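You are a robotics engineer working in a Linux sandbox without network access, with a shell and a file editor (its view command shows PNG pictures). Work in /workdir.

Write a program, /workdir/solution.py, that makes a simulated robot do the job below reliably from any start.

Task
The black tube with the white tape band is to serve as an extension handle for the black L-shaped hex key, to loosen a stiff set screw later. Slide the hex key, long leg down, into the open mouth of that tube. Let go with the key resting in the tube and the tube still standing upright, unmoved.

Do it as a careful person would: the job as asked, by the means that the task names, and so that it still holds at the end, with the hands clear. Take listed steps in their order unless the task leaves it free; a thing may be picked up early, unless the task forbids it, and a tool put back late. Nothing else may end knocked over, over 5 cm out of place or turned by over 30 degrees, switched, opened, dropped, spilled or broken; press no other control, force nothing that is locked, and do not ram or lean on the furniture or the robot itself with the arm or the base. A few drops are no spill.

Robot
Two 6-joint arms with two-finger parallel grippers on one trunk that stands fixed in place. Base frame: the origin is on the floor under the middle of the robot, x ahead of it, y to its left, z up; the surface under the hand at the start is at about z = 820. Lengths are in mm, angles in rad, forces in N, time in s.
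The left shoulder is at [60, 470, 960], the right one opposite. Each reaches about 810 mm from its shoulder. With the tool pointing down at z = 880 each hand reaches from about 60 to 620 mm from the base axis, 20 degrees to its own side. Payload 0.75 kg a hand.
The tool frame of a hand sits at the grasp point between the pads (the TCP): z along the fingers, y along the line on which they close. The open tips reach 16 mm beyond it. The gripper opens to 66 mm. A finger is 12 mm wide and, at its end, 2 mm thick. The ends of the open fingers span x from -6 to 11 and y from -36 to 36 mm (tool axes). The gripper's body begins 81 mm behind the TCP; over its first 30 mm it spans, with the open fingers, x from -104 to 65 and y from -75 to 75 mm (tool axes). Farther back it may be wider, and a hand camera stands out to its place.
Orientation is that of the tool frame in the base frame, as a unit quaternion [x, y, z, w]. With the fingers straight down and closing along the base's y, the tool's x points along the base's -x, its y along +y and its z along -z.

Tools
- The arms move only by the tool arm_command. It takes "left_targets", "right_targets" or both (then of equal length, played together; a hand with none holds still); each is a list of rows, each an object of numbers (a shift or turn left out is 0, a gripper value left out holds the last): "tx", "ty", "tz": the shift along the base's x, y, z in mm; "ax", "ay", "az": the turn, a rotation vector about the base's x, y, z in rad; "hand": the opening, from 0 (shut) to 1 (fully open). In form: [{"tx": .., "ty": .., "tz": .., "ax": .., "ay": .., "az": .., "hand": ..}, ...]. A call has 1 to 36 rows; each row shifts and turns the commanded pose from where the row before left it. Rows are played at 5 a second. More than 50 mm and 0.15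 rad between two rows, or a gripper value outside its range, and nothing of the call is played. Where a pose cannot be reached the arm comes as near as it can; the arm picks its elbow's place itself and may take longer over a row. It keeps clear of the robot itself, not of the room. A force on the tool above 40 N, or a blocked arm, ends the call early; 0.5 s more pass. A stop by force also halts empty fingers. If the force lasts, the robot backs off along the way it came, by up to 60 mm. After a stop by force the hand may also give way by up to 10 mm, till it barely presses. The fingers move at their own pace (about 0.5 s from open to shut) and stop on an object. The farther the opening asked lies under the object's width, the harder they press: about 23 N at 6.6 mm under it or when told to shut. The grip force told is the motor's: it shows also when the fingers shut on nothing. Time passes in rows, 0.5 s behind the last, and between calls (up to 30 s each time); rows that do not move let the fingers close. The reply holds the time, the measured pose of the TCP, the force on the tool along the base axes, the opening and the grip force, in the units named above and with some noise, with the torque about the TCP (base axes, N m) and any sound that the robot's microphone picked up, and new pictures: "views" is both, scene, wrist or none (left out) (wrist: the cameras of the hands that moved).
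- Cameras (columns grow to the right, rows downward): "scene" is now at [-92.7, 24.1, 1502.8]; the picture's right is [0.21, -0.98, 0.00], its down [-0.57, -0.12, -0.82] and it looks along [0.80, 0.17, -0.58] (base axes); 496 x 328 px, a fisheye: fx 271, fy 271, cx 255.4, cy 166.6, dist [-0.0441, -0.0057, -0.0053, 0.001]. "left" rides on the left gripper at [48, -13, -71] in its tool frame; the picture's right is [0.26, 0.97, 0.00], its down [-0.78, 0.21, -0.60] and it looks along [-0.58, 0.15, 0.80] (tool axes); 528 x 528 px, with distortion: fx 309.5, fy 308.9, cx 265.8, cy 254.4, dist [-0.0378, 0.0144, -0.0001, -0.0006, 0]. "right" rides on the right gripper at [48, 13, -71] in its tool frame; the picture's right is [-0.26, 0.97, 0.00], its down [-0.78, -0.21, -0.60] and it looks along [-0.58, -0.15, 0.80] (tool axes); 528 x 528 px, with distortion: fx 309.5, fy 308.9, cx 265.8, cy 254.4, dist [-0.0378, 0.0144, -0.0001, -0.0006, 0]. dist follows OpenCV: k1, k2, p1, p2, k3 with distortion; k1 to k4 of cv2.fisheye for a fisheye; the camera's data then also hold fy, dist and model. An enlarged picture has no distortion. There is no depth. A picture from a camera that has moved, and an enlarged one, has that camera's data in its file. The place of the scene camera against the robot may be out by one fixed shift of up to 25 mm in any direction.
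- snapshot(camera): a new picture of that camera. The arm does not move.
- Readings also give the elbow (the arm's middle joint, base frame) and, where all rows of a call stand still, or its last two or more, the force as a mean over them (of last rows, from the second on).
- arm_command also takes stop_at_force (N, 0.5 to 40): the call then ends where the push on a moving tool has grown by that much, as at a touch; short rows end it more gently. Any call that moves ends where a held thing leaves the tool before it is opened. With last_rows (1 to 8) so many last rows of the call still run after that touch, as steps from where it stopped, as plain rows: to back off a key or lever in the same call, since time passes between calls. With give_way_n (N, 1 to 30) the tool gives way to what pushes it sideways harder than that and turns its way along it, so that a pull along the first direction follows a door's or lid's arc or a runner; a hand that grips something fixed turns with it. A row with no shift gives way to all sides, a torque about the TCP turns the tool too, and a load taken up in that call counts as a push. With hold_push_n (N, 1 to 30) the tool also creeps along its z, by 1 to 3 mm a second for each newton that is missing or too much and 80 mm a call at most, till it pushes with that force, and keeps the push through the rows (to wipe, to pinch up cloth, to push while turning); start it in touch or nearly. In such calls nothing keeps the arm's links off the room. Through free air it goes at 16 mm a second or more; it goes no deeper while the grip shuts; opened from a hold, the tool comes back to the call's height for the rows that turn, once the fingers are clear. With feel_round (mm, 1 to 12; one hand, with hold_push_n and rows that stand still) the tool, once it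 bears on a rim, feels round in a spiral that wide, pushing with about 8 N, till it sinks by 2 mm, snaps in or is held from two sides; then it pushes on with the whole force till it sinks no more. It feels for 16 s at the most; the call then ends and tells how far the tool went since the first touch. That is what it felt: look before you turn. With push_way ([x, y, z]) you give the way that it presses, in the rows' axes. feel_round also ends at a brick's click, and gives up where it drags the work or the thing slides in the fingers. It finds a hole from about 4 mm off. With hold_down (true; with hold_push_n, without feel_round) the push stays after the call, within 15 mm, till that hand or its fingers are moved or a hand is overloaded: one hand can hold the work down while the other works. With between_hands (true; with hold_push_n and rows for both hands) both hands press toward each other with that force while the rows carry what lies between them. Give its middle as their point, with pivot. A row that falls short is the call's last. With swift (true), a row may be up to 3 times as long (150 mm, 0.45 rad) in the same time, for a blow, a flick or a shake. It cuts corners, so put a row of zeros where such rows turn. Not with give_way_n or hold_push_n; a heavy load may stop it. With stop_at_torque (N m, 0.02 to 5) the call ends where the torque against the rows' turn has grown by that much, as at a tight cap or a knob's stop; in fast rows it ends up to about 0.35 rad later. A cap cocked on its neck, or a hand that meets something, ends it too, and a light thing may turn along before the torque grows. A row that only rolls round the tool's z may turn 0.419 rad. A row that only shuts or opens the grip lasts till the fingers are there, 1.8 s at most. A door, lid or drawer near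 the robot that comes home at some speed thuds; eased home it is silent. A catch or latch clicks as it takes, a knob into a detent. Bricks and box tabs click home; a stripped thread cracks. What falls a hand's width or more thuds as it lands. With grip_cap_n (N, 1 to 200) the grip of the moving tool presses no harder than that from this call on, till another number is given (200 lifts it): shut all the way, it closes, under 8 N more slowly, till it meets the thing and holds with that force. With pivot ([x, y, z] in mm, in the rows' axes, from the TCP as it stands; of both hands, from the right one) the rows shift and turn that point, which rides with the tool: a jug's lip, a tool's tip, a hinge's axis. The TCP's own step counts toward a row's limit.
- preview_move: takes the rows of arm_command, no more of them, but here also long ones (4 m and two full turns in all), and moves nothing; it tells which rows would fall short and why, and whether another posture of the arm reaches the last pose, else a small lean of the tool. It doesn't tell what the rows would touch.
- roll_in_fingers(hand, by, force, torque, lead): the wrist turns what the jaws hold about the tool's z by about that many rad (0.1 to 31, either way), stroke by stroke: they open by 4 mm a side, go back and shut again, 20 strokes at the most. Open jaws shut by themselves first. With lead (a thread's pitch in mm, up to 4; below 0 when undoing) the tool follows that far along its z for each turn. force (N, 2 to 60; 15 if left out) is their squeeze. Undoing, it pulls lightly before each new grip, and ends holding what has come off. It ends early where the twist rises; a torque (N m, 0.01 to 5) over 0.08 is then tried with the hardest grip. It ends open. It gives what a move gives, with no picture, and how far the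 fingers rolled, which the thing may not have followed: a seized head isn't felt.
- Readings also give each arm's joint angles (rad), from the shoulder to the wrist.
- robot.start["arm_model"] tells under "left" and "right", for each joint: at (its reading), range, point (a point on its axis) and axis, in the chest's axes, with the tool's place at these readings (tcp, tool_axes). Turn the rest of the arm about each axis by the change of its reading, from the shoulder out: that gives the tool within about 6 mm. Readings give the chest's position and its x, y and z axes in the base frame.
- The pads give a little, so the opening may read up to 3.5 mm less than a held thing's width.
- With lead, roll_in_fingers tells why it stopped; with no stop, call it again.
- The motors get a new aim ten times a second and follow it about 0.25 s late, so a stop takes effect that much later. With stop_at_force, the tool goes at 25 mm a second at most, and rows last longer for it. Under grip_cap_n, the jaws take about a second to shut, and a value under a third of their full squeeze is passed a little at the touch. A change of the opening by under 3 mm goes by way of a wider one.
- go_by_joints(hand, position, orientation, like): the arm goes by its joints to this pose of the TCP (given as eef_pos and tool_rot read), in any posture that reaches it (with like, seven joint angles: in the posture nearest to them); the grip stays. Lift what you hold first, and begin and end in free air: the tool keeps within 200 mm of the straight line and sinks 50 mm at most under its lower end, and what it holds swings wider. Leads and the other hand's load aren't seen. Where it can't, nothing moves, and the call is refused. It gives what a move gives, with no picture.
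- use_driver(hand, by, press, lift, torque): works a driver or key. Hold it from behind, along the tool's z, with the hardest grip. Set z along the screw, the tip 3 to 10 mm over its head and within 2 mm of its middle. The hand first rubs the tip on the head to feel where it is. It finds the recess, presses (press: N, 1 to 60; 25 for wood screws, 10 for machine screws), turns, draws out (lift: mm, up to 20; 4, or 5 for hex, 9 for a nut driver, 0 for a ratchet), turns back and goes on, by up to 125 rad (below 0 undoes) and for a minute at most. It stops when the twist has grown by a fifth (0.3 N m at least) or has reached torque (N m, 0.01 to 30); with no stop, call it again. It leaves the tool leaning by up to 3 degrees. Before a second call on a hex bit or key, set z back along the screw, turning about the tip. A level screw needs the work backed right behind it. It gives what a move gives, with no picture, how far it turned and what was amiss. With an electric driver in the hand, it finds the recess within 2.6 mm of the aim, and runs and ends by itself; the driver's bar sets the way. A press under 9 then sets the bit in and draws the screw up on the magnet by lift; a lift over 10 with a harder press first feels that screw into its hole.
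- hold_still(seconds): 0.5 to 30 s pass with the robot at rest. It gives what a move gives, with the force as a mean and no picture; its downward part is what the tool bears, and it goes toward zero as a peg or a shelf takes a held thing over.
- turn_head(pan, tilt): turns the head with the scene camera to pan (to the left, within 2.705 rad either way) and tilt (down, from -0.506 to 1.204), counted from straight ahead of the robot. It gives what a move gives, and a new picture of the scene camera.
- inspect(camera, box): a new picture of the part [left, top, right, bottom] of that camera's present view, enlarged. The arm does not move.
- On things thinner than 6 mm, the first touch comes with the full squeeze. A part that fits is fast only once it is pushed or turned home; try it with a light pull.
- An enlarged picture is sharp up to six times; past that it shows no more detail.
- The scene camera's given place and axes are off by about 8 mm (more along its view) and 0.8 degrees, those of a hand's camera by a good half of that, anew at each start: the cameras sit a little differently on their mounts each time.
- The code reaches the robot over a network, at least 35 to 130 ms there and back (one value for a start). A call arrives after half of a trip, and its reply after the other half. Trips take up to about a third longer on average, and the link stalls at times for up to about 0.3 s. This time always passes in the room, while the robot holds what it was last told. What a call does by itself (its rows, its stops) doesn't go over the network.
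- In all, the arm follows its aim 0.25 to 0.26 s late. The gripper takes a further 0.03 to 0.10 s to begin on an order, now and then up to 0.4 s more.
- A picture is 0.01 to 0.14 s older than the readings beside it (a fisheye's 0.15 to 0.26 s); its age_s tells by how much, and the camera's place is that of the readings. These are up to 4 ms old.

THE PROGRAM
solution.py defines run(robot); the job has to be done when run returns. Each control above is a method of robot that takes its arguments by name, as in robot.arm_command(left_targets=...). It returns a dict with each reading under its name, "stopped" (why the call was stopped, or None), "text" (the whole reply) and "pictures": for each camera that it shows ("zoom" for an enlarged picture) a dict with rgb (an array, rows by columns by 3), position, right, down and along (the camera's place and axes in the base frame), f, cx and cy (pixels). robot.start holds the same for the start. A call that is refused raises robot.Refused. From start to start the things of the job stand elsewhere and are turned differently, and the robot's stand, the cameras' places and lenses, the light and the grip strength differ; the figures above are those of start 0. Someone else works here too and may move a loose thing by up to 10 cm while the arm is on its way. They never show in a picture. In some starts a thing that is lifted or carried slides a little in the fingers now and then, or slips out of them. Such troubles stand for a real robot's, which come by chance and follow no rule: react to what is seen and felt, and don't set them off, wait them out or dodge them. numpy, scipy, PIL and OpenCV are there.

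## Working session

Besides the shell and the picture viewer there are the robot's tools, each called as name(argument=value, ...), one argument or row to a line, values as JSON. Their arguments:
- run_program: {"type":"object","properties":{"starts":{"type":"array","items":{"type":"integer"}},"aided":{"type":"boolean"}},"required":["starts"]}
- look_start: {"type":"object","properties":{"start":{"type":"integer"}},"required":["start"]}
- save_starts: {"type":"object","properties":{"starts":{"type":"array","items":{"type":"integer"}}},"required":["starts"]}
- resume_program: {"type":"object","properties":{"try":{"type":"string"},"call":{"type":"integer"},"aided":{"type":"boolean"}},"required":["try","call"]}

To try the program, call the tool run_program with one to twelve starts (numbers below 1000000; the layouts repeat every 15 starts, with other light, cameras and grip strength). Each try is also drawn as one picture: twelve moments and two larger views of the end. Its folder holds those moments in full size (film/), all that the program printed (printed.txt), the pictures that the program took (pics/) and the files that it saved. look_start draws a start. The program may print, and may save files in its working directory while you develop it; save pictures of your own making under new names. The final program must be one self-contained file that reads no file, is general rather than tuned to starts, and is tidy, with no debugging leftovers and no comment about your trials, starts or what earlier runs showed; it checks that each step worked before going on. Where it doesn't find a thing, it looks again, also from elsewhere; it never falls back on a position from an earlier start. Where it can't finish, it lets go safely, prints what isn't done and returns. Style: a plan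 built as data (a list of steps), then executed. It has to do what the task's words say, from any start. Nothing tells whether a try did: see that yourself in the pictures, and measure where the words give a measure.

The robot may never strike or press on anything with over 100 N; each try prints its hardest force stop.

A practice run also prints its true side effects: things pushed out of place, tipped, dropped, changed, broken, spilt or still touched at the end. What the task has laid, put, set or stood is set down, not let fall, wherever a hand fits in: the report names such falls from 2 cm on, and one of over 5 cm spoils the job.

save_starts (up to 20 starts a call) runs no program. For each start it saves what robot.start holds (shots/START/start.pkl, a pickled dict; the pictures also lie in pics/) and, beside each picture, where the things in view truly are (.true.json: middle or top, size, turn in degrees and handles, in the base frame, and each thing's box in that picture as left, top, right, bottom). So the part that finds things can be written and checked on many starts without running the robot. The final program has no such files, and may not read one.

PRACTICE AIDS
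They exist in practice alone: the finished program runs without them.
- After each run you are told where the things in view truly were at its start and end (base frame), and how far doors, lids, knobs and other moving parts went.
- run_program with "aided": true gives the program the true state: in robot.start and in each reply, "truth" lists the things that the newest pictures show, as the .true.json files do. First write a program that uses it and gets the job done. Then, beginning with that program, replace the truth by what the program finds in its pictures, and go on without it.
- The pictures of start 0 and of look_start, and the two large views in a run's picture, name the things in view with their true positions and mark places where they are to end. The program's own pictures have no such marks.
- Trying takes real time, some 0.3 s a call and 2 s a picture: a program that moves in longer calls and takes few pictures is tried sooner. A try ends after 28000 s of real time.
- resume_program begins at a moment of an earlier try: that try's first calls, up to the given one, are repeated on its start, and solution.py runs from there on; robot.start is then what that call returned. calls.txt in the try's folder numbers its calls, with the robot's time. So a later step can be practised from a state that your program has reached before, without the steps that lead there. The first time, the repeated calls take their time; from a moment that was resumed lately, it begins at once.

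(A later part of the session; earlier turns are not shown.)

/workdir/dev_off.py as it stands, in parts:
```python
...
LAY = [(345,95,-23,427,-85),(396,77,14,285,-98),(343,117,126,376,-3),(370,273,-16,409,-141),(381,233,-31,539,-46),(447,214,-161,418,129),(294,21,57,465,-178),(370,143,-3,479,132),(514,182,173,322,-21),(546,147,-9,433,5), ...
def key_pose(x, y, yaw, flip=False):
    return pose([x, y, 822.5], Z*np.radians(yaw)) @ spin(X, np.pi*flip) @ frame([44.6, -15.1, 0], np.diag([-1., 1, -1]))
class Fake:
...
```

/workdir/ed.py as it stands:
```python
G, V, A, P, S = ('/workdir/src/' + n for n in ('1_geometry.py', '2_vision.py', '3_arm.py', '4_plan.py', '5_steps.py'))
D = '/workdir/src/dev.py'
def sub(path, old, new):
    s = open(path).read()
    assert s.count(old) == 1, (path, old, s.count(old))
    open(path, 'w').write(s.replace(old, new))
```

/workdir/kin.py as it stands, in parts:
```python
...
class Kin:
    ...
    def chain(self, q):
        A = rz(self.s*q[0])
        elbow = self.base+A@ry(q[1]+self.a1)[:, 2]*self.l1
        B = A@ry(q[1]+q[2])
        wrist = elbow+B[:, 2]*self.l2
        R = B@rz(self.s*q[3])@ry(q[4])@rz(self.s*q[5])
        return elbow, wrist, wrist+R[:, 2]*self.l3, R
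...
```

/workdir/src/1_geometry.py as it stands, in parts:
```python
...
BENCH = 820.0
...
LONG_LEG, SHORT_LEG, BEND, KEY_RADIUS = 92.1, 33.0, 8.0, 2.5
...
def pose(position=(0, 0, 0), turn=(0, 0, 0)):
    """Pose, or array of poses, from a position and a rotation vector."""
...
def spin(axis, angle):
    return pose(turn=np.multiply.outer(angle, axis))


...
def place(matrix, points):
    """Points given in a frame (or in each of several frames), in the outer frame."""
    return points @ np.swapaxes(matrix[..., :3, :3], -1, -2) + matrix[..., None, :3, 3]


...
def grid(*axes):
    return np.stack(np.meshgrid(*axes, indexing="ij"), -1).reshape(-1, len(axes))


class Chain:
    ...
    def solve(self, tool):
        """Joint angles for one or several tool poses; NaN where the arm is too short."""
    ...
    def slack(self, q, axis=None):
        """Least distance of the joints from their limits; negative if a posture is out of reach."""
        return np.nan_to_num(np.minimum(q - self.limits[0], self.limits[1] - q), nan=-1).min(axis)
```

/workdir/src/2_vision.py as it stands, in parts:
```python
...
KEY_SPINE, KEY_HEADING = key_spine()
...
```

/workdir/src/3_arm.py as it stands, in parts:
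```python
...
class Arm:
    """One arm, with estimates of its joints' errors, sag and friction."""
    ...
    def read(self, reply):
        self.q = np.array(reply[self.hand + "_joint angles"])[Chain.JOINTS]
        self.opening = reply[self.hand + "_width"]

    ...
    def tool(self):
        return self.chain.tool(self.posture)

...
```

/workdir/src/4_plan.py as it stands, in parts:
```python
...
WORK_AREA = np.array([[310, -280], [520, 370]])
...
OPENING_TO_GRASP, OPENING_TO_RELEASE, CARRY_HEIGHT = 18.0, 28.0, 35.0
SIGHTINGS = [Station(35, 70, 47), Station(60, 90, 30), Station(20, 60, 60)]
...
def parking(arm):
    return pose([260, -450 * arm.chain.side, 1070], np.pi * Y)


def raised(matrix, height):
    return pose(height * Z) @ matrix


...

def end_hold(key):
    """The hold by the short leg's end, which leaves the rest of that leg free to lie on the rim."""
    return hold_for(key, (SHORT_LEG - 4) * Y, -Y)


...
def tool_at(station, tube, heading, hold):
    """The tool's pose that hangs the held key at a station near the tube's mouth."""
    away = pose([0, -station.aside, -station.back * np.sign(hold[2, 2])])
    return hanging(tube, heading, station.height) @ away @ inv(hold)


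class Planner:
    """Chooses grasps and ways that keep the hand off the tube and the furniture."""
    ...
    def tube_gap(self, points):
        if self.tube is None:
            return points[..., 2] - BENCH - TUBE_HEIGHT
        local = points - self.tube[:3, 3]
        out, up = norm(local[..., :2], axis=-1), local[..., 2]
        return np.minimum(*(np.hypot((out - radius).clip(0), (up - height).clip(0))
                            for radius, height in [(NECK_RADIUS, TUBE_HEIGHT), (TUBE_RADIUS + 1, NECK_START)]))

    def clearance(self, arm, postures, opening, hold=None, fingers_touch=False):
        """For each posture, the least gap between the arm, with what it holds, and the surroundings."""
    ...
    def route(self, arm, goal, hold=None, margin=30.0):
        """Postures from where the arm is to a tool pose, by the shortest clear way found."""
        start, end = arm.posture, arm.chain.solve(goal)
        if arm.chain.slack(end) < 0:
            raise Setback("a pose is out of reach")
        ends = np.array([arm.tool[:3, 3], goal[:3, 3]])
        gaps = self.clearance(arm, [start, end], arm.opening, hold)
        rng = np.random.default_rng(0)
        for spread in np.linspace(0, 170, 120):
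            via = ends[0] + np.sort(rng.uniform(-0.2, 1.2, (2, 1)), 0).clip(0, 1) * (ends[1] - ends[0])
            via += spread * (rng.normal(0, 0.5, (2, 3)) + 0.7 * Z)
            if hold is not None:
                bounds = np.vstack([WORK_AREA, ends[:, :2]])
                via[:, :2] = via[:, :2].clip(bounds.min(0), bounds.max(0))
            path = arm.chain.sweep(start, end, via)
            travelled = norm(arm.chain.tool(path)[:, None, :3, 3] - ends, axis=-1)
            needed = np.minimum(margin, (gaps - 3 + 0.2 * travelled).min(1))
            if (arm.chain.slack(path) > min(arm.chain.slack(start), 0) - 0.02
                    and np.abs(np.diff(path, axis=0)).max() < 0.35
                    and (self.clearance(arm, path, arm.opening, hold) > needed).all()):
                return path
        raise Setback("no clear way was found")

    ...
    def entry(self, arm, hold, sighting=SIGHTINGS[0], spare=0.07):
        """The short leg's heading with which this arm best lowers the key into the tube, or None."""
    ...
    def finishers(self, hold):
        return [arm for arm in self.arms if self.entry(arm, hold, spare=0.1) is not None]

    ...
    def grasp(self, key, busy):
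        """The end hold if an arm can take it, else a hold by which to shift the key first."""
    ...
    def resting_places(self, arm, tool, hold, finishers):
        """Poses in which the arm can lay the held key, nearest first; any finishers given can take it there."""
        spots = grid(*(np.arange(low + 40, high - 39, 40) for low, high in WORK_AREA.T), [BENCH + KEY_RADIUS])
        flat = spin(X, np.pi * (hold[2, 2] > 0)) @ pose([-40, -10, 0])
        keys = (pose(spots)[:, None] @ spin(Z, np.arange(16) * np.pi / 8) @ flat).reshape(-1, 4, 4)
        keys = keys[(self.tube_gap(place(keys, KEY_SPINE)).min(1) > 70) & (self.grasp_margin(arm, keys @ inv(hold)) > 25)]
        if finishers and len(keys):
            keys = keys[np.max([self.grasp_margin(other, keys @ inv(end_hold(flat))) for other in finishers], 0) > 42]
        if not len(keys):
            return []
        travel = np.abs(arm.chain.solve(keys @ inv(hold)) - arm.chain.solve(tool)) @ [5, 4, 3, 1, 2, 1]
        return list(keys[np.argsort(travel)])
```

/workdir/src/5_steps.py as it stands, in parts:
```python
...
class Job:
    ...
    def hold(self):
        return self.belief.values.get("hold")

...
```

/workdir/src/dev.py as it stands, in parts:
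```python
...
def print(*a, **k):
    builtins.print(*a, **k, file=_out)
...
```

```bash
cd /workdir && cat src/5_steps.py src/dev.py
```

```text
# ---------------------------------------------------------------- the job

class Job:
    """The steps of the job, and what is known between them."""

    ANYWHERE = [40, 40, 1.5, 0.003, 0.003, 0.15]
    CREEP = [0.15, 0.05, 0.1, 0.004, 0.004, 0.002]
    SLIDE = [2.0, 0.3, 0.8, 0.09, 0.09, 0.015]
    GUESSES = {"tube": tube_guesses, "key": key_guesses}

    def __init__(self, robot):
        self.robot = robot
        self.arms = [Arm(robot, "left"), Arm(robot, "right")]
        self.head = View("head", robot.turn_head(pan=0.1, tilt=0.85)["pictures"]["scene"])
        self.belief = Belief(self.arms, self.head.camera[:3, 3])
        self.grasp = self.arm = self.heading = None

    @property
    def tube(self):
        return self.belief.values.get("tube")

    @property
    def key(self):
        return self.belief.values.get("key")

    @property
    def hold(self):
        return self.belief.values.get("hold")

    @property
    def planner(self):
        return Planner(self.arms, self.tube, self.head.camera[:3, 3])

    def believe(self, belief):
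        self.belief = belief
        for arm in self.arms:
            arm.offset = belief.values[arm.hand]

    # Looking

    def hand_view(self, arm):
        drift = 0.0015 + 0.008 * min(norm(arm.q - arm.last_seen), 1.2)
        self.belief, arm.last_seen = self.belief.loosened(arm.hand, drift), arm.q
        return arm.view(self.robot.snapshot(camera=arm.hand)["pictures"][arm.hand])

    def head_view(self, points, border=0):
        """An enlarged picture from the head that takes in these points."""
        pixels = self.head.within(inv(self.belief.where("head"))).project(points)
        size = np.array(self.head.grey.shape[::-1])
        box = np.r_[(pixels.min(0) - border).clip(0, size - 20), (pixels.max(0) + border).clip(20, size)]
        return View("head", self.robot.inspect(camera="scene", box=box.astype(int).tolist())["pictures"]["zoom"])

    def square_view(self, centre, half):
        """A view from the head of a square on the bench and of what stands on it."""
        return self.head_view(np.r_[centre[:2], BENCH] + grid([-half, half], [-half, half], [0, 0.6 * TUBE_HEIGHT]))

    def tube_view(self):
        return self.head_view(place(self.tube, TUBE_BODY), 12)

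    def adopt(self, trials, least_hits):
        """Believes the best of several fits if it is convincing."""
        good = [(belief, fit) for belief, fit in trials if convincing(fit, least_hits)]
        if good:
            self.believe(max(good, key=lambda trial: trial[1].score)[0])
        return bool(good)

    def track(self, view, thing, drift=0.3):
        """Measures a thing on the bench anew; False if it is not seen where it was."""
        belief = self.belief.loosened(thing, [drift, drift, 0, 0, 0, drift / 100])
        return self.adopt([belief.seeing(view, thing)], 16)

    def spot(self, view, thing, centre, half):
        """Searches a square on the bench for a thing."""
        guesses = self.GUESSES[thing](self.belief.uncluttered(view, thing), centre, half)
        return self.adopt([self.belief.placing(thing, guess, self.ANYWHERE).seeing(view, thing)
                           for guess in guesses], 30)

    def spot_key_in_tube(self, view):
        """Searches around the rim for the key's short leg."""
        spread = [4, 4, 1.5, 0.08, 0.08, 0.2]
        return self.adopt([self.belief.placing("key", hanging(self.tube, self.heading + turn), spread)
                           .seeing(view, "key") for turn in AROUND], 12)

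    def watch_tube(self, view):
        """Checks the tube's place in a view from the head; True if it had to be found elsewhere."""
        if self.track(view, "tube") or self.track(view, "tube", 5.0):
            return False
        if self.belief.seeing(view, "tube")[1].seen < 30:
            return False
        centre = self.tube[:3, 3]
        if not self.spot(self.square_view(centre, 150), "tube", centre, 150):
            raise Setback("the tube is not where it stood")
        return True

    def watch_hold(self, views):
        """Measures how the key sits in the fingers; returns how far its tip has moved there."""
        def trial(belief, penalty):
            fits = []
            for view in views:
                updated, fit = belief.seeing(view, "hold")
                belief = updated if convincing(fit, 8, 0.4) else belief
                fits.append(fit)
            seen, hits, score = np.sum([(fit.seen, fit.hits, fit.score) for fit in fits], 0)
            return score - penalty, hits / seen if seen >= 25 else 1.0, belief

        before = self.hold
        trials = [trial(self.belief.loosened("hold", self.CREEP), 0), trial(self.belief.loosened("hold", self.SLIDE), 5)]
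        if max(share for _, share, _ in trials) < 0.75 and not self.key_at_tube():
            for roll, swing in grid([-0.5, -0.25, 0, 0.25, 0.5], [-0.3, 0, 0.3]):
                turned = nudged(before, np.array([0, 0, 0, roll, swing, 0]), PINCH)
                trials.append(trial(self.belief.placing("hold", turned, self.SLIDE), 12))
        _, share, belief = max(trials, key=lambda result: result[0])
        dbg('trials', trials)
        if share < 0.45:
            raise Setback("the key is not seen in the fingers")
        self.believe(belief)
        return norm(place(self.hold - before, LONG_LEG * X[None]))

    def expect_key(self):
        if not self.arm.holds_key:
            raise Setback("the key is not in the fingers")

    def key_at_tube(self):
        return self.planner.tube_gap(place(self.belief.where("hold"), KEY_SPINE)).min() < 5

    def watch(self):
        """Measures tube and held key with two cameras; tells if either jumped and if the hand saw the tube."""
        self.expect_key()
        hand = self.hand_view(self.arm)
        key = place(self.belief.where("hold"), np.vstack(KEY_LEGS))
        head = self.head_view(np.vstack([place(self.tube, TUBE_BODY), key]), 10)
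        tube_moved = self.watch_tube(head)
        tube_seen = self.track(hand, "tube", 0.0)
        slid = self.watch_hold([head, hand])
        dbg('watch', self, tube_seen, slid)
        return tube_moved or slid > 20, tube_seen

    def viewpoints(self):
        """Yields, for one viewpoint after another, a camera's views of squares on the bench."""
        for half, centres in [(230, grid([430], [190, -130])), (150, grid([330, 530], [350, 130, -90, -310]))]:
            yield [(self.square_view(centre, half), centre, half) for centre in centres]
        for arm, (x, y) in product(self.arms, [(340, 70), (450, 200), (330, 330)]):
            tool = pose([x, -arm.chain.side * y, 1050], np.pi * Y)
            self.park(but=arm)
            arm.follow(self.planner.route(arm, tool))
            yield [(self.hand_view(arm), tool[:2, 3] + [70, 0], 220)]

    def search(self):
        """Finds tube and key afresh; True if the key is in the tube."""
        self.believe(self.belief.forgetting("tube", "key"))
        for squares in self.viewpoints():
            for thing, (view, centre, half) in product(("tube", "key"), squares):
                if thing not in self.belief.values:
                    self.spot(view, thing, centre, half)
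            if self.tube is None:
                continue
            if self.key is not None:
                return False
            if view.eye == "head":
                view = self.tube_view()
            if self.heading is not None and self.spot_key_in_tube(view):
                return True
        raise Setback("the tube was not found" if self.tube is None else "the key was not found")

    # Moving

    def park(self, but=None):
        for arm in self.arms:
            if arm is but:
                continue
            if norm(difference(arm.tool, parking(arm))[0]) > 40:
                arm.follow(self.planner.route(arm, parking(arm)))
            if not arm.anchored:
                arm.anchor()

    def lifted(self):
        """The tool's pose, straight above the present one, in which the held key is higher than the mouth."""
        tip = place(self.belief.where("hold"), LONG_LEG * X[None])[0]
        return raised(self.arm.tool, max(self.tube[2, 3] + TUBE_HEIGHT + 20 - tip[2], 0))

    def draw_out(self):
        if self.key_at_tube():
            self.arm.glide(self.lifted())

    def back_off(self):
        """Draws the empty hand back and opens it."""
        self.believe(self.belief.forgetting("hold"))
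        tools = backed(self.arm.tool, np.array([60, 40, 20]))
        reached = tools[self.arm.chain.slack(self.arm.chain.solve(tools), 1) > -0.05]
        if len(reached):
            self.arm.glide(reached[0])
        if self.arm.opening < 10:
            self.arm.grip(OPENING_TO_GRASP)

    def lay_down(self):
        """Lays the held key on the bench, if possible where it can be taken by its end."""
        arm, planner = self.arm, self.planner
        self.draw_out()
        finishers = planner.finishers(end_hold(spin(X, np.pi * (self.hold[2, 2] > 0))))
        places = (planner.resting_places(arm, arm.tool, self.hold, finishers)
                  + planner.resting_places(arm, arm.tool, self.hold, []))
        for key in places[:6]:
            with suppress(Setback):
                path = planner.route(arm, raised(key, CARRY_HEIGHT) @ inv(self.hold), self.hold)
                break
        else:
            raise Setback("no place was found to lay the key down")
        arm.follow(path)
        with suppress(Setback):
            self.watch()
        self.expect_key()
        tool = key @ inv(self.hold)
        if planner.grasp_margin(arm, tool) < 10:
            raise Setback("the key has slid in the fingers")
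        arm.glide(raised(tool, 8))
        arm.touch_down(tool)
        arm.ease()
        arm.grip(OPENING_TO_GRASP)
        self.believe(self.belief.placing("key", key, self.ANYWHERE))
        self.back_off()

    def steer(self, station, off_axis, off_height, via=()):
        """Brings the key to a station over the mouth, till the cameras confirm it there."""
        for _ in range(5):
            self.arm.glide(*via, tool_at(station, self.tube, self.heading, self.hold))
            via = ()
            if self.watch()[0]:
                raise Setback("the tube or the key has moved")
            ends = np.outer([0, LONG_LEG], X)
            errors = place(self.belief.where("hold") - hanging(self.tube, self.heading, station.height), ends)
            dbg('steer', self, station, errors)
            if norm(errors[:, :2], axis=1).max() < off_axis and abs(errors[0, 2]) < off_height:
                return
        raise Setback("the key does not line up with the tube")

    # Steps

    def free_hands(self):
        if self.hold is not None and self.arm.holds_key:
            self.lay_down()
        elif self.hold is not None:
            self.back_off()
        self.park()

    def find_things(self):
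        in_tube = self.search()
        dbg('found', self)
        return "check the result" if in_tube else None

    def hover(self):
        for _ in range(5):
            self.grasp = self.planner.grasp(self.key, self.arm)
            arm, expected = self.grasp.arm, self.key
            self.park(but=arm)
            self.arm = arm
            tools = backed(self.key @ inv(self.grasp.hold), np.array([60, 85, 110, 140, 170]))
            arm.follow(self.planner.route(arm, tools[arm.chain.slack(arm.chain.solve(tools), 1) > 0.02][-1]))
            hand = self.hand_view(arm)
            self.watch_tube(self.tube_view())
            self.track(hand, "tube", 0.0)
            self.believe(self.belief.placing("key", self.key, self.ANYWHERE))
            from_head = self.spot(self.square_view(self.key[:3, 3], 170), "key", self.key[:3, 3], 170)
            from_hand = from_head and self.track(hand, "key") or self.spot(hand, "key", self.key[:3, 3], 150)
            dbg('hover', self, from_head, from_hand)
            if not (from_head or from_hand):
                raise Setback("the key is not where it was seen")
            shift, turn = difference(expected, self.key)
            margin = self.planner.grasp_margin(arm, self.key @ inv(self.grasp.hold))
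            if from_hand and norm(shift) < 45 and norm(turn) < 0.3 and margin > (14 if self.grasp.final else 5):
                return
        raise Setback("the hand did not get over the key")

    def close_in(self):
        arm, hold = self.arm, self.grasp.hold
        arm.follow(self.planner.route(arm, backed(self.key @ inv(hold), 60), margin=15))
        arm.grip(OPENING_TO_GRASP)
        if self.watch_tube(self.tube_view()):
            raise Setback("the tube has been moved")
        for height, within in [(30, 4.0), (8, 1.5), (None, None)]:
            view = self.hand_view(arm)
            if not (self.track(view, "key") or self.track(view, "key", 4.0)):
                raise Setback("the key has been moved")
            if height:
                arm.settle(backed(self.key @ inv(hold), height), within)
        dbg('take', self)

    def take_key(self):
        arm, hold = self.arm, self.grasp.hold
        self.believe(self.belief.placing("hold", hold, [2, 0.3, 0.8, 0.03, 0.03, 0.015]).changed(holder=arm.hand))
        height = arm.touch_down(self.key @ inv(hold))
        dbg('touch', self, height)
        if height > 3.5:
            raise Setback("a finger stands on the key")
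        arm.ease(press=1.5)
        arm.grip(0)
        if not arm.holds_key:
            arm.grip(OPENING_TO_GRASP)
            raise Setback("the fingers missed the key")
        arm.glide(backed(arm.tool, 10), raised(backed(arm.tool, 10), CARRY_HEIGHT - 10), step=8.0)
        self.believe(self.belief.forgetting("key"))
        self.watch()
        if self.grasp.final and place(self.hold, KEY_SPINE)[-1, 2] > FINGERTIP[2] - 0.8:
            raise Setback("the key sits too near the fingertips")

    def shift_key(self):
        if self.grasp.final:
            return None
        self.lay_down()
        return "hover over the key"

    def hang_key(self):
        arm = self.arm
        self.expect_key()
        self.draw_out()
        for sighting in SIGHTINGS * 2:
            heading = self.planner.entry(arm, self.hold, sighting)
            if heading is not None:
                self.heading = heading
                arm.follow(self.planner.route(arm, tool_at(sighting, self.tube, heading, self.hold), self.hold))
                jumped, tube_seen = self.watch()
                if tube_seen and not jumped:
                    return
        raise Setback("the key did not get beside the tube")

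    def aim(self):
        self.expect_key()
        self.steer(ABOVE_MOUTH, 3.5, 7.0, via=[self.lifted()])

    def slide_in(self):
        for station in DESCENT:
            self.steer(station, 5.5, 15.0)
        self.steer(ON_RIM, 5.5, 5.0)

    def let_go(self):
        self.arm.grip(OPENING_TO_RELEASE)
        if self.arm.opening < OPENING_TO_GRASP:
            raise Setback("the fingers did not open")
        self.back_off()

    def check(self):
        before = self.tube
        tube_seen = self.track(self.tube_view(), "tube", 5.0)
        dbg('moved', before, self.tube)
        if not tube_seen or norm(difference(before, self.tube)[0]) > 6:
            print("The tube is not seen just where it stood when the key went in.")
        if not self.search():
            raise Setback("the key lies on the bench")
        self.park()
        dbg('end', self)


Step = namedtuple("Step", "name action retry_from")

PLAN = [
    Step("free the hands", Job.free_hands, "free the hands"),
    Step("find the tube and the key", Job.find_things, "free the hands"),
    Step("hover over the key", Job.hover, "free the hands"),
    Step("close in on the key", Job.close_in, "hover over the key"),
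    Step("take the key", Job.take_key, "free the hands"),
    Step("shift the key if it lies awkwardly", Job.shift_key, "free the hands"),
    Step("hang the key beside the tube", Job.hang_key, "free the hands"),
    Step("aim at the mouth", Job.aim, "hang the key beside the tube"),
    Step("slide the key in", Job.slide_in, "aim at the mouth"),
    Step("let go", Job.let_go, "free the hands"),
    Step("move the hands clear", Job.free_hands, "move the hands clear"),
    Step("check the result", Job.check, "free the hands"),
]
MOST_SETBACKS, MOST_STEPS = 16, 120


def run(robot):
    job, names = Job(robot), [step.name for step in PLAN]
    index = setbacks = 0
    for _ in range(MOST_STEPS):
        step = PLAN[index]
        dbg('step', step.name)
        try:
            next_name = step.action(job)
        except (Setback, robot.Refused) as trouble:
            print(f"Setback at '{step.name}': {trouble}.")
            next_name, setbacks = step.retry_from, setbacks + 1
        index = names.index(next_name) if next_name else index + 1
        if index == len(PLAN):
            print("Done: the key hangs in the upright tube.")
            return
        if setbacks > MOST_SETBACKS:
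            break
    with suppress(Setback, robot.Refused):
        job.free_hands()
    print(f"Not done: the key is not known to rest in the tube; gave up at '{step.name}'.")


import pickle, traceback, builtins, io, time, os
np.set_printoptions(precision=1, suppress=True, linewidth=200)
_out = io.StringIO()
def print(*a, **k):
    builtins.print(*a, **k, file=_out)
class Spy:
    def __init__(self, robot):
        self._r, self.log, self.start, self.Refused = robot, [('start', {}, robot.start)], robot.start, robot.Refused
        self.truth, self.t, self.sees = {}, 0, []
        self.job = self.step = self.dropped = None; self.drops = 0; self.cut = False; self.rng = np.random.default_rng()
        self.note(robot.start)
    def note(self, r):
        for t in r.get('truth', []): self.truth[t['name']] = t
        self.t = r.get('time_s', self.t)
    def meddle(self, kw):
        job = self.job
        if not job or not job.arm or job.hold is None or not job.arm.holds_key or self.drops >= TEST.get('drops', 0): return
        rows = kw.get(job.arm.hand + '_targets')
        if self.step not in TEST.get('steps', ['hang the key beside the tube']) or not rows or len(rows) < TEST.get('least', 10) or 'hand' in rows[0]: return
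        k = int(self.rng.uniform(*TEST.get('share', (0.3, 1)))*(len(rows)-2))
        T = job.arm.tool
        for x in rows[:k+1]: T = nudged(T, np.array([x[n] for n in ('tx', 'ty', 'tz', 'ax', 'ay', 'az')]), T[:3, 3])
        rows[k]['hand'] = TEST.get('open', 9)/66; rows[k+1]['hand'] = 0; del rows[k+3:]
        job.arm.told = self.told0
        for x in rows: job.arm.told = nudged(job.arm.told, np.array([x[n] for n in ('tx', 'ty', 'tz', 'ax', 'ay', 'az')]), job.arm.told[:3, 3])
        key = T @ job.hold; self.drops += 1
        self.dropped = place(key, np.array([[44.6, 15.1, 0]]))[0]
        print('DROP at', self.dropped, 'low %.0f' % (place(key, KEY_SPINE)[:, 2].min()-BENCH), 'tool down %.0f' % np.degrees(np.arccos(-T[2, 2])), 'leg down %.0f' % np.degrees(np.arcsin(-key[2, 0])))
        self.cut = True
    def __getattr__(self, name):
        def call(**kw):
            if name == 'arm_command': self.meddle(kw)
            r = getattr(self._r, name)(**kw)
            self.log.append((name, kw, r)); self.note(r)
            odd = [l for l in r['text'].split('\n') if not l.startswith(('left', 'right', 'chest', 'head', 'time', 'taken', 'stops so', '1.', '2.', '3.', '4.', '5.', '6.', '7.', '8.', 'sound: none'))]
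            if odd: print('  #%d' % (len(self.log)-1), name, ' | '.join(odd)[:200])
            if self.cut:
                self.cut = False; self.job.arm.read(r); print('   after: w', self.job.arm.opening)
                raise Setback('test drop')
            return r
        return call
def dbg(what, *a):
    n = len(SPY.log)-1
    tk, tt = SPY.truth.get('hex key'), SPY.truth.get('white-taped tube')
    mid = lambda T: place(T, np.array([[44.6, 15.1, 0]]))[0]
    job = a[0]
    if what == 'step': print('%d t%.0f STEP %s' % (n, SPY.t, a[0])); SPY.step = a[0]
    if what == 'found':
        SPY.job = job
        if SPY.dropped is not None and tk: print('LANDED', np.array(tk['centre'])-SPY.dropped, 'dist %.0f' % norm((np.array(tk['centre'])-SPY.dropped)[:2])); SPY.dropped = None
    if what == 'see': SPY.sees.append((n, a[0].within(pose(a[2].mean[:3], a[2].mean[3:])), a[1], a[2]))
    if what == 'trials':
        k = int(np.argmax([t[0] for t in job])); SPY.trial = 'hyp %d/%d %.2f (%.0f %.0f)' % (k, len(job), job[k][1], job[0][0], job[1][0])
    if what in ('found', 'end'):
        print(n, what, 'key', mid(job.key), 'tube', job.tube[:2, 3], 'true', tk and tk['centre'], tt and tt['centre'])
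    if what == 'moved': print(n, 'tube shift', difference(a[0], a[1])[0])
    if what == 'hover':
        print(n, 'hover', job.arm.hand, 'direct' if job.grasp.final else 'shift', 'head' if a[1] else 'NOHEAD', 'hand' if a[2] else 'NOHAND', mid(job.key)[:2].round(), 'tube', job.tube[:2, 3].round(), 'true', tk and tk['centre'][:2], tt and tt['centre'][:2])
    if what == 'take':
        print(n, 'take err', difference(job.key @ inv(job.grasp.hold), job.arm.tool)[0], 'off', np.degrees(job.arm.offset))
    if what == 'touch':
        print(n, 'touch', place(inv(job.key @ inv(job.grasp.hold)) @ job.arm.tool, FINGERTIP[None])[0]-FINGERTIP)
    if what == 'watch':
        key, h = job.belief.where('hold'), job.hold
        est = mid(key)-job.tube[:3, 3]
        tr = np.array(tk['centre'])-np.r_[tt['centre'][:2], BENCH] if tk and tt else est
        print(n, 't%.0f watch' % SPY.t, 'T' if a[1] else '-', SPY.trial, 'w%.1f' % job.arm.opening, 'grip', place(h, 29*Y[None])[0], 'roll %.1f piv %.1f' % (np.degrees(np.arcsin(h[2, 0])), np.degrees(np.arctan2(h[2, 1], -h[0, 1]))), 'e-t', est-tr, 'tilt %.0f' % np.degrees(np.arccos(abs(key[2, 2]))), tk and tk['tilt'])
    if what == 'steer':
        print('     steer', a[1].height, a[2][0], a[2][1][:2])
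def draw_sees():
    os.makedirs('sees', exist_ok=True)
    groups = {}
    for n, view, thing, fit in SPY.sees: groups.setdefault((n, view.eye), {}).setdefault(thing, []).append((view, fit))
    for (n, eye), things in groups.items():
        im = None; y = 16
        for thing, fits in things.items():
            view, fit = max(fits, key=lambda p: p[1].score)
            if im is None:
                cam = 'zoom' if eye == 'head' else eye
                cands = [r['pictures'][cam]['rgb'] for _, _, r in SPY.log[:n+1] if cam in r.get('pictures', {})][-10:]
                rgb = min(cands, key=lambda c: np.nanmean(np.abs(c.mean(2)[::8, ::8]-view.grey[::8, ::8])) if c.shape[:2] == view.grey.shape else 1e9)
                im = (255*(rgb[..., ::-1]/255)**.7).astype('uint8')
            im = im.copy(); m = np.isnan(view.grey).astype('uint8'); im[(m-cv2.erode(m, np.ones((3, 3)))) > 0] = (255, 0, 255)
            o = Belief.OUTLINES[thing](view); off, st = edge_offsets(view, o, 2)
            seen = np.isfinite(view.sample(o.pixels+3*o.normals)+view.sample(o.pixels-3*o.normals)) & o.used
            for p, s, h in zip(o.pixels, seen, (np.abs(off) < 1.2) & (st > 3)):
                if np.abs(p).max() < 3000: cv2.circle(im, tuple((p*16).astype(int).tolist()), 18, (255, 128, 0) if not s else (0, 255, 0) if h else (0, 0, 255), -1, cv2.LINE_AA, 4)
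            cv2.putText(im, '%s %d/%d' % (thing, fit.hits, fit.seen), (300, y), 0, .55, (0, 255, 255), 2); y += 18
        cv2.imwrite('sees/%03d_%s.jpg' % (n, eye), im)
_command = Arm.command
def command(self, *a, **k):
    SPY.told0 = self.told
    return _command(self, *a, **k)
Arm.command = command
TEST = {}
_run = run
def run(robot):
    global SPY
    SPY = Spy(robot)
    try:
        _run(SPY)
    except Exception:
        _out.write(traceback.format_exc()); builtins.print(traceback.format_exc()[-400:])
    open('out.txt', 'w').write(_out.getvalue())
    pickle.dump(SPY.log, open('log.pkl', 'wb'))
    draw_sees()
```

```bash
cd /workdir && cat dev_off.py o1.py summ.sh lg.py && ls runs | tail -30 && cat o9.py
```

```text
import pickle, time, glob, json, sys
for f in sorted(glob.glob('/workdir/src/[1-5]_*.py')): exec(compile(open(f).read(), f, 'exec'))
np.set_printoptions(precision=2, suppress=True, linewidth=200)
LAY = [(345,95,-23,427,-85),(396,77,14,285,-98),(343,117,126,376,-3),(370,273,-16,409,-141),(381,233,-31,539,-46),(447,214,-161,418,129),(294,21,57,465,-178),(370,143,-3,479,132),(514,182,173,322,-21),(546,147,-9,433,5),(404,237,43,436,-158),(318,104,74,506,-20),(468,58,62,420,-191),(478,53,95,397,33),(283,220,-51,312,61)]
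def key_pose(x, y, yaw, flip=False):
    return pose([x, y, 822.5], Z*np.radians(yaw)) @ spin(X, np.pi*flip) @ frame([44.6, -15.1, 0], np.diag([-1., 1, -1]))
class Fake:
    def __init__(s, n): s.start = pickle.load(open(f'/workdir/shots/{n}/start.pkl', 'rb'))
def draw(view, outline_of, rgb, k=1):
    im = cv2.resize((255*(rgb[..., ::-1]/255)**.7).astype('uint8'), None, fx=k, fy=k, interpolation=cv2.INTER_CUBIC)
    o = outline_of(view); off, st = edge_offsets(view, o, 2)
    seen = np.isfinite(view.sample(o.pixels+2*o.normals)) & o.used
    for p, s, h in zip(o.pixels, seen, (np.abs(off) < 1.2) & (st > 3)):
        if np.abs(p).max() < 3000: cv2.circle(im, tuple(((p*k+(k-1)/2)*16).astype(int).tolist()), 20, (255, 128, 0) if not s else (0, 255, 0) if h else (0, 0, 255), -1, cv2.LINE_AA, 4)
    return im
exec(open('dev_off.py').read())
dbg = lambda *a: None
rb = Fake(0); arms = [Arm(rb, 'left'), Arm(rb, 'right')]
H = np.array([-93, 24, 1503.])
for i, (x, y, yaw, tx, ty) in enumerate(LAY):
    t0 = time.time()
    P = Planner(arms, pose([tx, ty, BENCH]), H); key = key_pose(x, y, yaw)
    try:
        g = P.grasp(key, None)
    except Setback as e:
        print(i, e); continue
    t1 = time.time()
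    arm = g.arm; tool = key @ inv(g.hold)
    print(i, arm.hand, g.final, 'margin %.0f' % P.grasp_margin(arm, tool), 'lean %.2f' % np.arccos(-tool[2, 2]), 'dt %.1f' % (t1-t0), end=' ')
    arm.q = arm.chain.solve(pose(35*Z) @ tool); arm.opening = 4.4
    if g.final:
        e = P.entry(arm, g.hold)
        look = tool_at(SIGHTINGS[0], P.tube, e, g.hold); ab = tool_at(ABOVE_MOUTH, P.tube, e, g.hold)
        print('side %.2f gap %.0f' % (abs(ring(1,0,e)[:2] @ unit((P.tube[:3,3]-H)[:2])), P.sight_gap(ab)), 'z', ab[:2, 2], end=' ')
        try:
            r = P.route(arm, look, g.hold); print(len(r), 'top %.0f' % arm.chain.tool(r)[:, 2, 3].max(), r[-1], 'dt %.1f' % (time.time()-t1), end='')
        except Setback as e: print(e, end='')
        print(' snapped', P.entry(arm, nudged(g.hold, np.array([0,0,0,.52,0,0]), PINCH)) is not None, end='')
    else:
        pl = P.resting_places(arm, arm.tool, g.hold, P.finishers(end_hold(key)))
        r = P.route(arm, raised(pl[0], 35) @ inv(g.hold), g.hold)
        print(len(pl), np.r_[difference(key, pl[0])][[0,1,5]], len(r), 'top %.0f' % arm.chain.tool(r)[:, 2, 3].max(), 'dt %.1f' % (time.time()-t1), end='')
    print()
#!/bin/sh
for d in /workdir/runs/$1_*; do echo "== $d"; grep -E "$2" $d/out.txt | cut -c1-${3:-170}; done
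import pickle, sys, numpy as np
np.set_printoptions(precision=1, suppress=True, linewidth=220)
log = pickle.load(open(f'runs/{sys.argv[1]}/log.pkl','rb')); a, b = int(sys.argv[2]), int(sys.argv[3]); h = sys.argv[4] if len(sys.argv) > 4 else 'left'
for i in range(a, min(b+1, len(log))):
    name, kw, r = log[i]
    rows = kw.get(h+'_targets')
    tk = [t for t in r.get('truth', []) if t['name']=='hex key']
    print(i, name, len(rows) if rows else '', np.array([sum(x[k] for x in rows) for k in ('tx','ty','tz')]) if rows else '', rows and rows[-1].get('hand'), 't%.1f' % r.get('time_s', -1), np.array(r.get(h+'_eef_pos', [0.])), 'F', np.array(r.get(h+'_force', [0.])), 'w', r.get(h+'_width'), r.get(h+'_grasp_force'), tk and (tk[0]['centre'], tk[0].get('turn'), tk[0].get('tilt')), [l for l in r['text'].split('\n') if l.startswith('sound') and 'none' not in l], r.get('stopped') or '')
015_start11
015_start12
015_start13
015_start2
015_start4
016_start1
016_start11
016_start12
016_start2
016_start4
016_start5
017_start0
017_start10
017_start13
017_start14
017_start3
017_start6
017_start7
017_start8
017_start9
018_start20
018_start21
018_start22
018_start23
019_start20
019_start23
023_start101
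023_start105
023_start109
023_start23
exec(open('dev_off.py').read())
dbg = lambda *a: None
rb = Fake(0); arms = [Arm(rb, 'left'), Arm(rb, 'right')]
print(arms[0].chain.limits)
H = np.array([-93, 24, 1503.])
for i, (x, y, yaw, tx, ty) in enumerate(LAY):
    P = Planner(arms, pose([tx, ty, BENCH]), H)
    print(i, tx, ty)
    for flip in (0, 1):
        key = key_pose(x, y, yaw, flip)
        for along in (-Y, Y):
            hold = hold_for(key, 29*Y, along)
            print('   flip', flip, 'along', along[1], end=': ')
            for arm in arms:
                e = P.entry(arm, hold, spare=0.1)
                if e is not None:
                    t = tool_at(ABOVE_MOUTH, P.tube, e, hold)
                    print(arm.hand[0], 'z', t[:2, 2], 'side %.2f gap %.0f' % (abs(ring(1,0,e)[:2] @ unit((P.tube[:3,3]-H)[:2])), P.sight_gap(t)), arm.chain.solve(t)[3:], end=' | ')
            print()
```

View /workdir/start0/pics/000_scene.png

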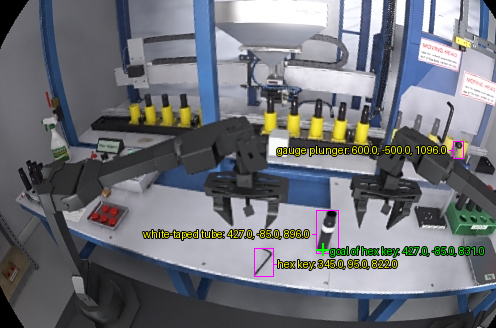

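```bash
cd /workdir && mkdir -p old/v3 && cp src/[1-5]_*.py src/dev.py old/v3/ && python - <<'EOF'
from ed import *
# route: held keys go round rather than over
sub(P, '''        for spread in np.linspace(0, 170, 120):
            via = ends[0] + np.sort(rng.uniform(-0.2, 1.2, (2, 1)), 0).clip(0, 1) * (ends[1] - ends[0])
            via += spread * (rng.normal(0, 0.5, (2, 3)) + 0.7 * Z)
''', '''        for rise, spread in grid([1] if hold is None else [0.1, 1], np.linspace(0, 170, 120)):
            via = ends[0] + np.sort(rng.uniform(-0.2, 1.2, (2, 1)), 0).clip(0, 1) * (ends[1] - ends[0])
            via += spread * (rng.normal(0, 0.5, (2, 3)) + 0.7 * Z) * [1, 1, rise]
''')
sub(P, '''        """Postures from where the arm is to a tool pose, by the shortest clear way found."""''',
 '''        """Postures from where the arm is to a tool pose by a short clear way; a held key stays low if it can."""''')
sub(P, '''def end_hold(key):''', '''def level(hold):
    """The turn with which a key in this hold lies flat under the downward hand, its long leg along x."""
    return spin(X, np.pi * (hold[2, 2] > 0))


def end_hold(key):''')
sub(P, '''        flat = spin(X, np.pi * (hold[2, 2] > 0)) @ pose([-40, -10, 0])
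''', '''        flat = level(hold) @ pose([-40, -10, 0])
''')
sub(P, '''        travel = np.abs(arm.chain.solve(keys @ inv(hold)) - arm.chain.solve(tool)) @ [5, 4, 3, 1, 2, 1]
        return list(keys[np.argsort(travel)])
''', '''        return list(keys[np.argsort(travel(arm.chain.solve(tool), arm.chain.solve(keys @ inv(hold))))])

    def upendings(self, arm, hold, goal):
        """Runs of tool poses that tip the level key upright, low over mid-bench and on the way to a goal."""
        middle = WORK_AREA[:, 0].mean()
        spots = grid(middle + np.arange(-45, 46, 30), np.arange(*WORK_AREA[:, 1] + [50, -50], 35), [BENCH + CARRY_HEIGHT])
        starts = (pose(spots)[:, None] @ spin(Z, np.arange(24) * np.pi / 12) @ pose(-50 * X)).reshape(-1, 1, 4, 4)
        keys = starts @ pose(LONG_LEG * X) @ spin(Y, np.linspace(0, np.pi / 2, 7)) @ pose(-LONG_LEG * X) @ level(hold)
        postures = arm.chain.solve(keys @ inv(hold))
        able = (arm.chain.slack(postures, (1, 2)) > 0.07) & (np.abs(np.diff(postures, axis=1)).max((1, 2)) < 0.6)
        keys, postures = keys[able], postures[able]
        points = place(keys[:, 0], KEY_SPINE)
        costs = (travel(arm.posture, postures[:, 0]) + 0.7 * travel(postures[:, -1], arm.chain.solve(goal))
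                 + np.abs(points[..., 0].mean(1) - middle) / 30 + (150 - self.tube_gap(points).min(1)).clip(0) / 15)
        for best in np.argsort(costs):
            if self.clearance(arm, postures[best], arm.opening).min() > 25:
                yield keys[best] @ inv(hold)
''')
sub(P, '''def raised(matrix, height):''', '''def travel(start, end):
    """How much the arm moves between two postures."""
    return np.abs(end - start) @ [5, 4, 3, 1, 2, 1]


def raised(matrix, height):''')
sub(S, "planner.finishers(end_hold(spin(X, np.pi * (self.hold[2, 2] > 0))))", "planner.finishers(end_hold(level(self.hold)))")
EOF
cat > o10.py <<'EOF'
exec(open('dev_off.py').read())
dbg = lambda *a: None
rb = Fake(0); arms = [Arm(rb, 'left'), Arm(rb, 'right')]
H = np.array([-93, 24, 1503.])
def prof(arm, r, hold):
    k = arm.chain.tool(r) @ hold; pts = place(k, KEY_SPINE)
    return 'n%d low<=%.0f leg %.0f..%.0f x %.0f..%.0f' % (len(r), pts[..., 2].min(1).max()-BENCH, *np.degrees(np.arcsin(-k[:, 2, 0]))[[np.argmin(-k[:,2,0]), np.argmax(-k[:,2,0])]], pts[...,0].mean(1).min(), pts[...,0].mean(1).max())
for flip in (0, 1):
  for i, (x, y, yaw, tx, ty) in enumerate(LAY):
    for a in arms: a.q = a.chain.solve(parking(a))
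    P = Planner(arms, pose([tx, ty, BENCH]), H); key = key_pose(x, y, yaw, flip)
    try:
        g = P.grasp(key, None)
        if not g.final:
            key = P.resting_places(g.arm, key @ inv(g.hold), g.hold, P.finishers(end_hold(key)))[0]
            g = P.grasp(key, g.arm); print('(s)', end='')
    except Setback as e:
        print(i, e); continue
    arm = g.arm; tool = key @ inv(g.hold)
    print(i, arm.hand, end=' ')
    arm.q = arm.chain.solve(pose(35*Z) @ tool); arm.opening = 4.4
    e = P.entry(arm, g.hold); look = tool_at(SIGHTINGS[0], P.tube, e, g.hold)
    t1 = time.time()
    try:
        run_ = next(P.upendings(arm, g.hold, look), None)
        if run_ is None: print('none'); continue
        r1 = P.route(arm, run_[0], g.hold)
        mid = place(run_[0] @ g.hold, KEY_SPINE)
        print('spot', mid.mean(0)[:2].round(), 'gap %.0f' % P.tube_gap(mid).min(), prof(arm, r1, g.hold), end=' | ')
        arm.q = arm.chain.solve(run_[-1])
        e = P.entry(arm, g.hold); look = tool_at(SIGHTINGS[0], P.tube, e, g.hold)
        r3 = P.route(arm, look, g.hold); print(prof(arm, r3, g.hold), 'dt %.1f' % (time.time()-t1))
    except Setback as e: print(e)
EOF
python o10.py
```

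```text
0 left spot [406. 136.] gap 172 n11 low<=37 leg -0..-0 x 356..406 | n10 low<=100 leg 88..90 x 389..404 dt 0.1
1 left spot [406. 136.] gap 219 n15 low<=37 leg -0..0 x 393..408 | n12 low<=100 leg 88..nan x 284..395 dt 0.1
2 left spot [406. 206.] gap 163 n19 low<=37 leg 0..1 x 350..413 | n10 low<=100 leg 89..90 x 356..400 dt 0.2
3 left spot [406. 206.] gap 298 n11 low<=37 leg -0..-0 x 380..406 | n15 low<=100 leg 86..nan x 368..403 dt 0.1
4 left spot [410. 208.] gap 232 n7 low<=37 leg -0..0 x 390..410 | n13 low<=100 leg 85..90 x 401..470 dt 0.8
(s)5 left none
6 left spot [406. 206.] gap 337 n28 low<=37 leg -0..1 x 319..409 | n17 low<=100 leg 84..90 x 406..409 dt 0.1
(s)7 left none
8 left spot [406. 171.] gap 164 n15 low<=37 leg -0..0 x 406..496 | n10 low<=100 leg 89..90 x 321..397 dt 0.1
(s)9 left spot [410. 208.] gap 156 n25 low<=37 leg -0..0 x 410..476 | n10 low<=100 leg 88..nan x 376..393 dt 0.1
10 left spot [406. 206.] gap 315 n18 low<=37 leg -0..0 x 389..416 | n16 low<=100 leg 85..nan x 379..404 dt 0.1
11 left spot [406. 206.] gap 191 n26 low<=37 leg -0..0 x 340..409 | n13 low<=100 leg 86..90 x 408..437 dt 0.1
12 left spot [406. 101.] gap 243 n30 low<=37 leg -0..0 x 406..501 | n14 low<=100 leg 86..90 x 363..403 dt 0.1
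(s)13 left spot [410. 208.] gap 129 n28 low<=37 leg -0..0 x 410..487 | n9 low<=100 leg 89..90 x 356..390 dt 0.1
14 left spot [410. 208.] gap 139 n8 low<=37 leg -1..0 x 299..410 | n9 low<=100 leg 88..nan x 301..383 dt 0.1
0 left spot [420. 160.] gap 211 n7 low<=37 leg -0..-0 x 368..420 | n32 low<=161 leg -7..90 x 365..471 dt 0.1
1 left spot [450. 155.] gap 248 n5 low<=37 leg -0..0 x 416..450 | n31 low<=132 leg 2..nan x 347..385 dt 0.3
2 left spot [418. 305.] gap 253 n16 low<=37 leg -0..1 x 331..418 | n28 low<=135 leg 12..90 x 370..447 dt 0.3
3 left spot [418. 305.] gap 392 n8 low<=37 leg -0..-0 x 388..418 | n31 low<=158 leg -3..nan x 374..455 dt 0.1
4 left spot [420. 265.] gap 297 n8 low<=37 leg -0..-0 x 399..420 | n32 low<=160 leg -8..nan x 368..555 dt 0.1
(s)5 left none
6 left spot [420. 160.] gap 311 n8 low<=37 leg -0..0 x 309..420 | n34 low<=165 leg -17..90 x 366..491 dt 0.1
(s)7 left spot [388. 305.] gap 166 n17 low<=43 leg -5..-0 x 277..388 | n29 low<=114 leg 20..nan x 312..513 dt 0.7
8 left spot [420. 265.] gap 247 n21 low<=47 leg -0..1 x 364..494 | n29 low<=116 leg 15..90 x 331..387 dt 0.7
(s)9 left spot [420. 230.] gap 194 n5 low<=37 leg -0..-0 x 420..431 | n30 low<=122 leg 12..90 x 329..484 dt 0.5
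10 left spot [418. 305.] gap 412 n4 low<=37 leg -0..-0 x 410..418 | n31 low<=159 leg -6..nan x 374..472 dt 0.1
11 left spot [418. 305.] gap 299 n10 low<=37 leg -0..0 x 322..418 | n30 low<=133 leg 9..nan x 340..540 dt 0.3
(s)12 left spot [450. 120.] gap 284 n8 low<=37 leg -0..0 x 450..466 | n34 low<=164 leg -20..90 x 380..459 dt 0.3
13 left spot [420. 265.] gap 192 n14 low<=38 leg -0..0 x 415..465 | n29 low<=112 leg 17..90 x 333..455 dt 0.4
(s)14 left none/workdir/o10.py:7: RuntimeWarning: invalid value encountered in arcsin
  return 'n%d low<=%.0f leg %.0f..%.0f x %.0f..%.0f' % (len(r), pts[..., 2].min(1).max()-BENCH, *np.degrees(np.arcsin(-k[:, 2, 0]))[[np.argmin(-k[:,2,0]), np.argmax(-k[:,2,0])]], pts[...,0].mean(1).min(), pts[...,0].mean(1).max())
```

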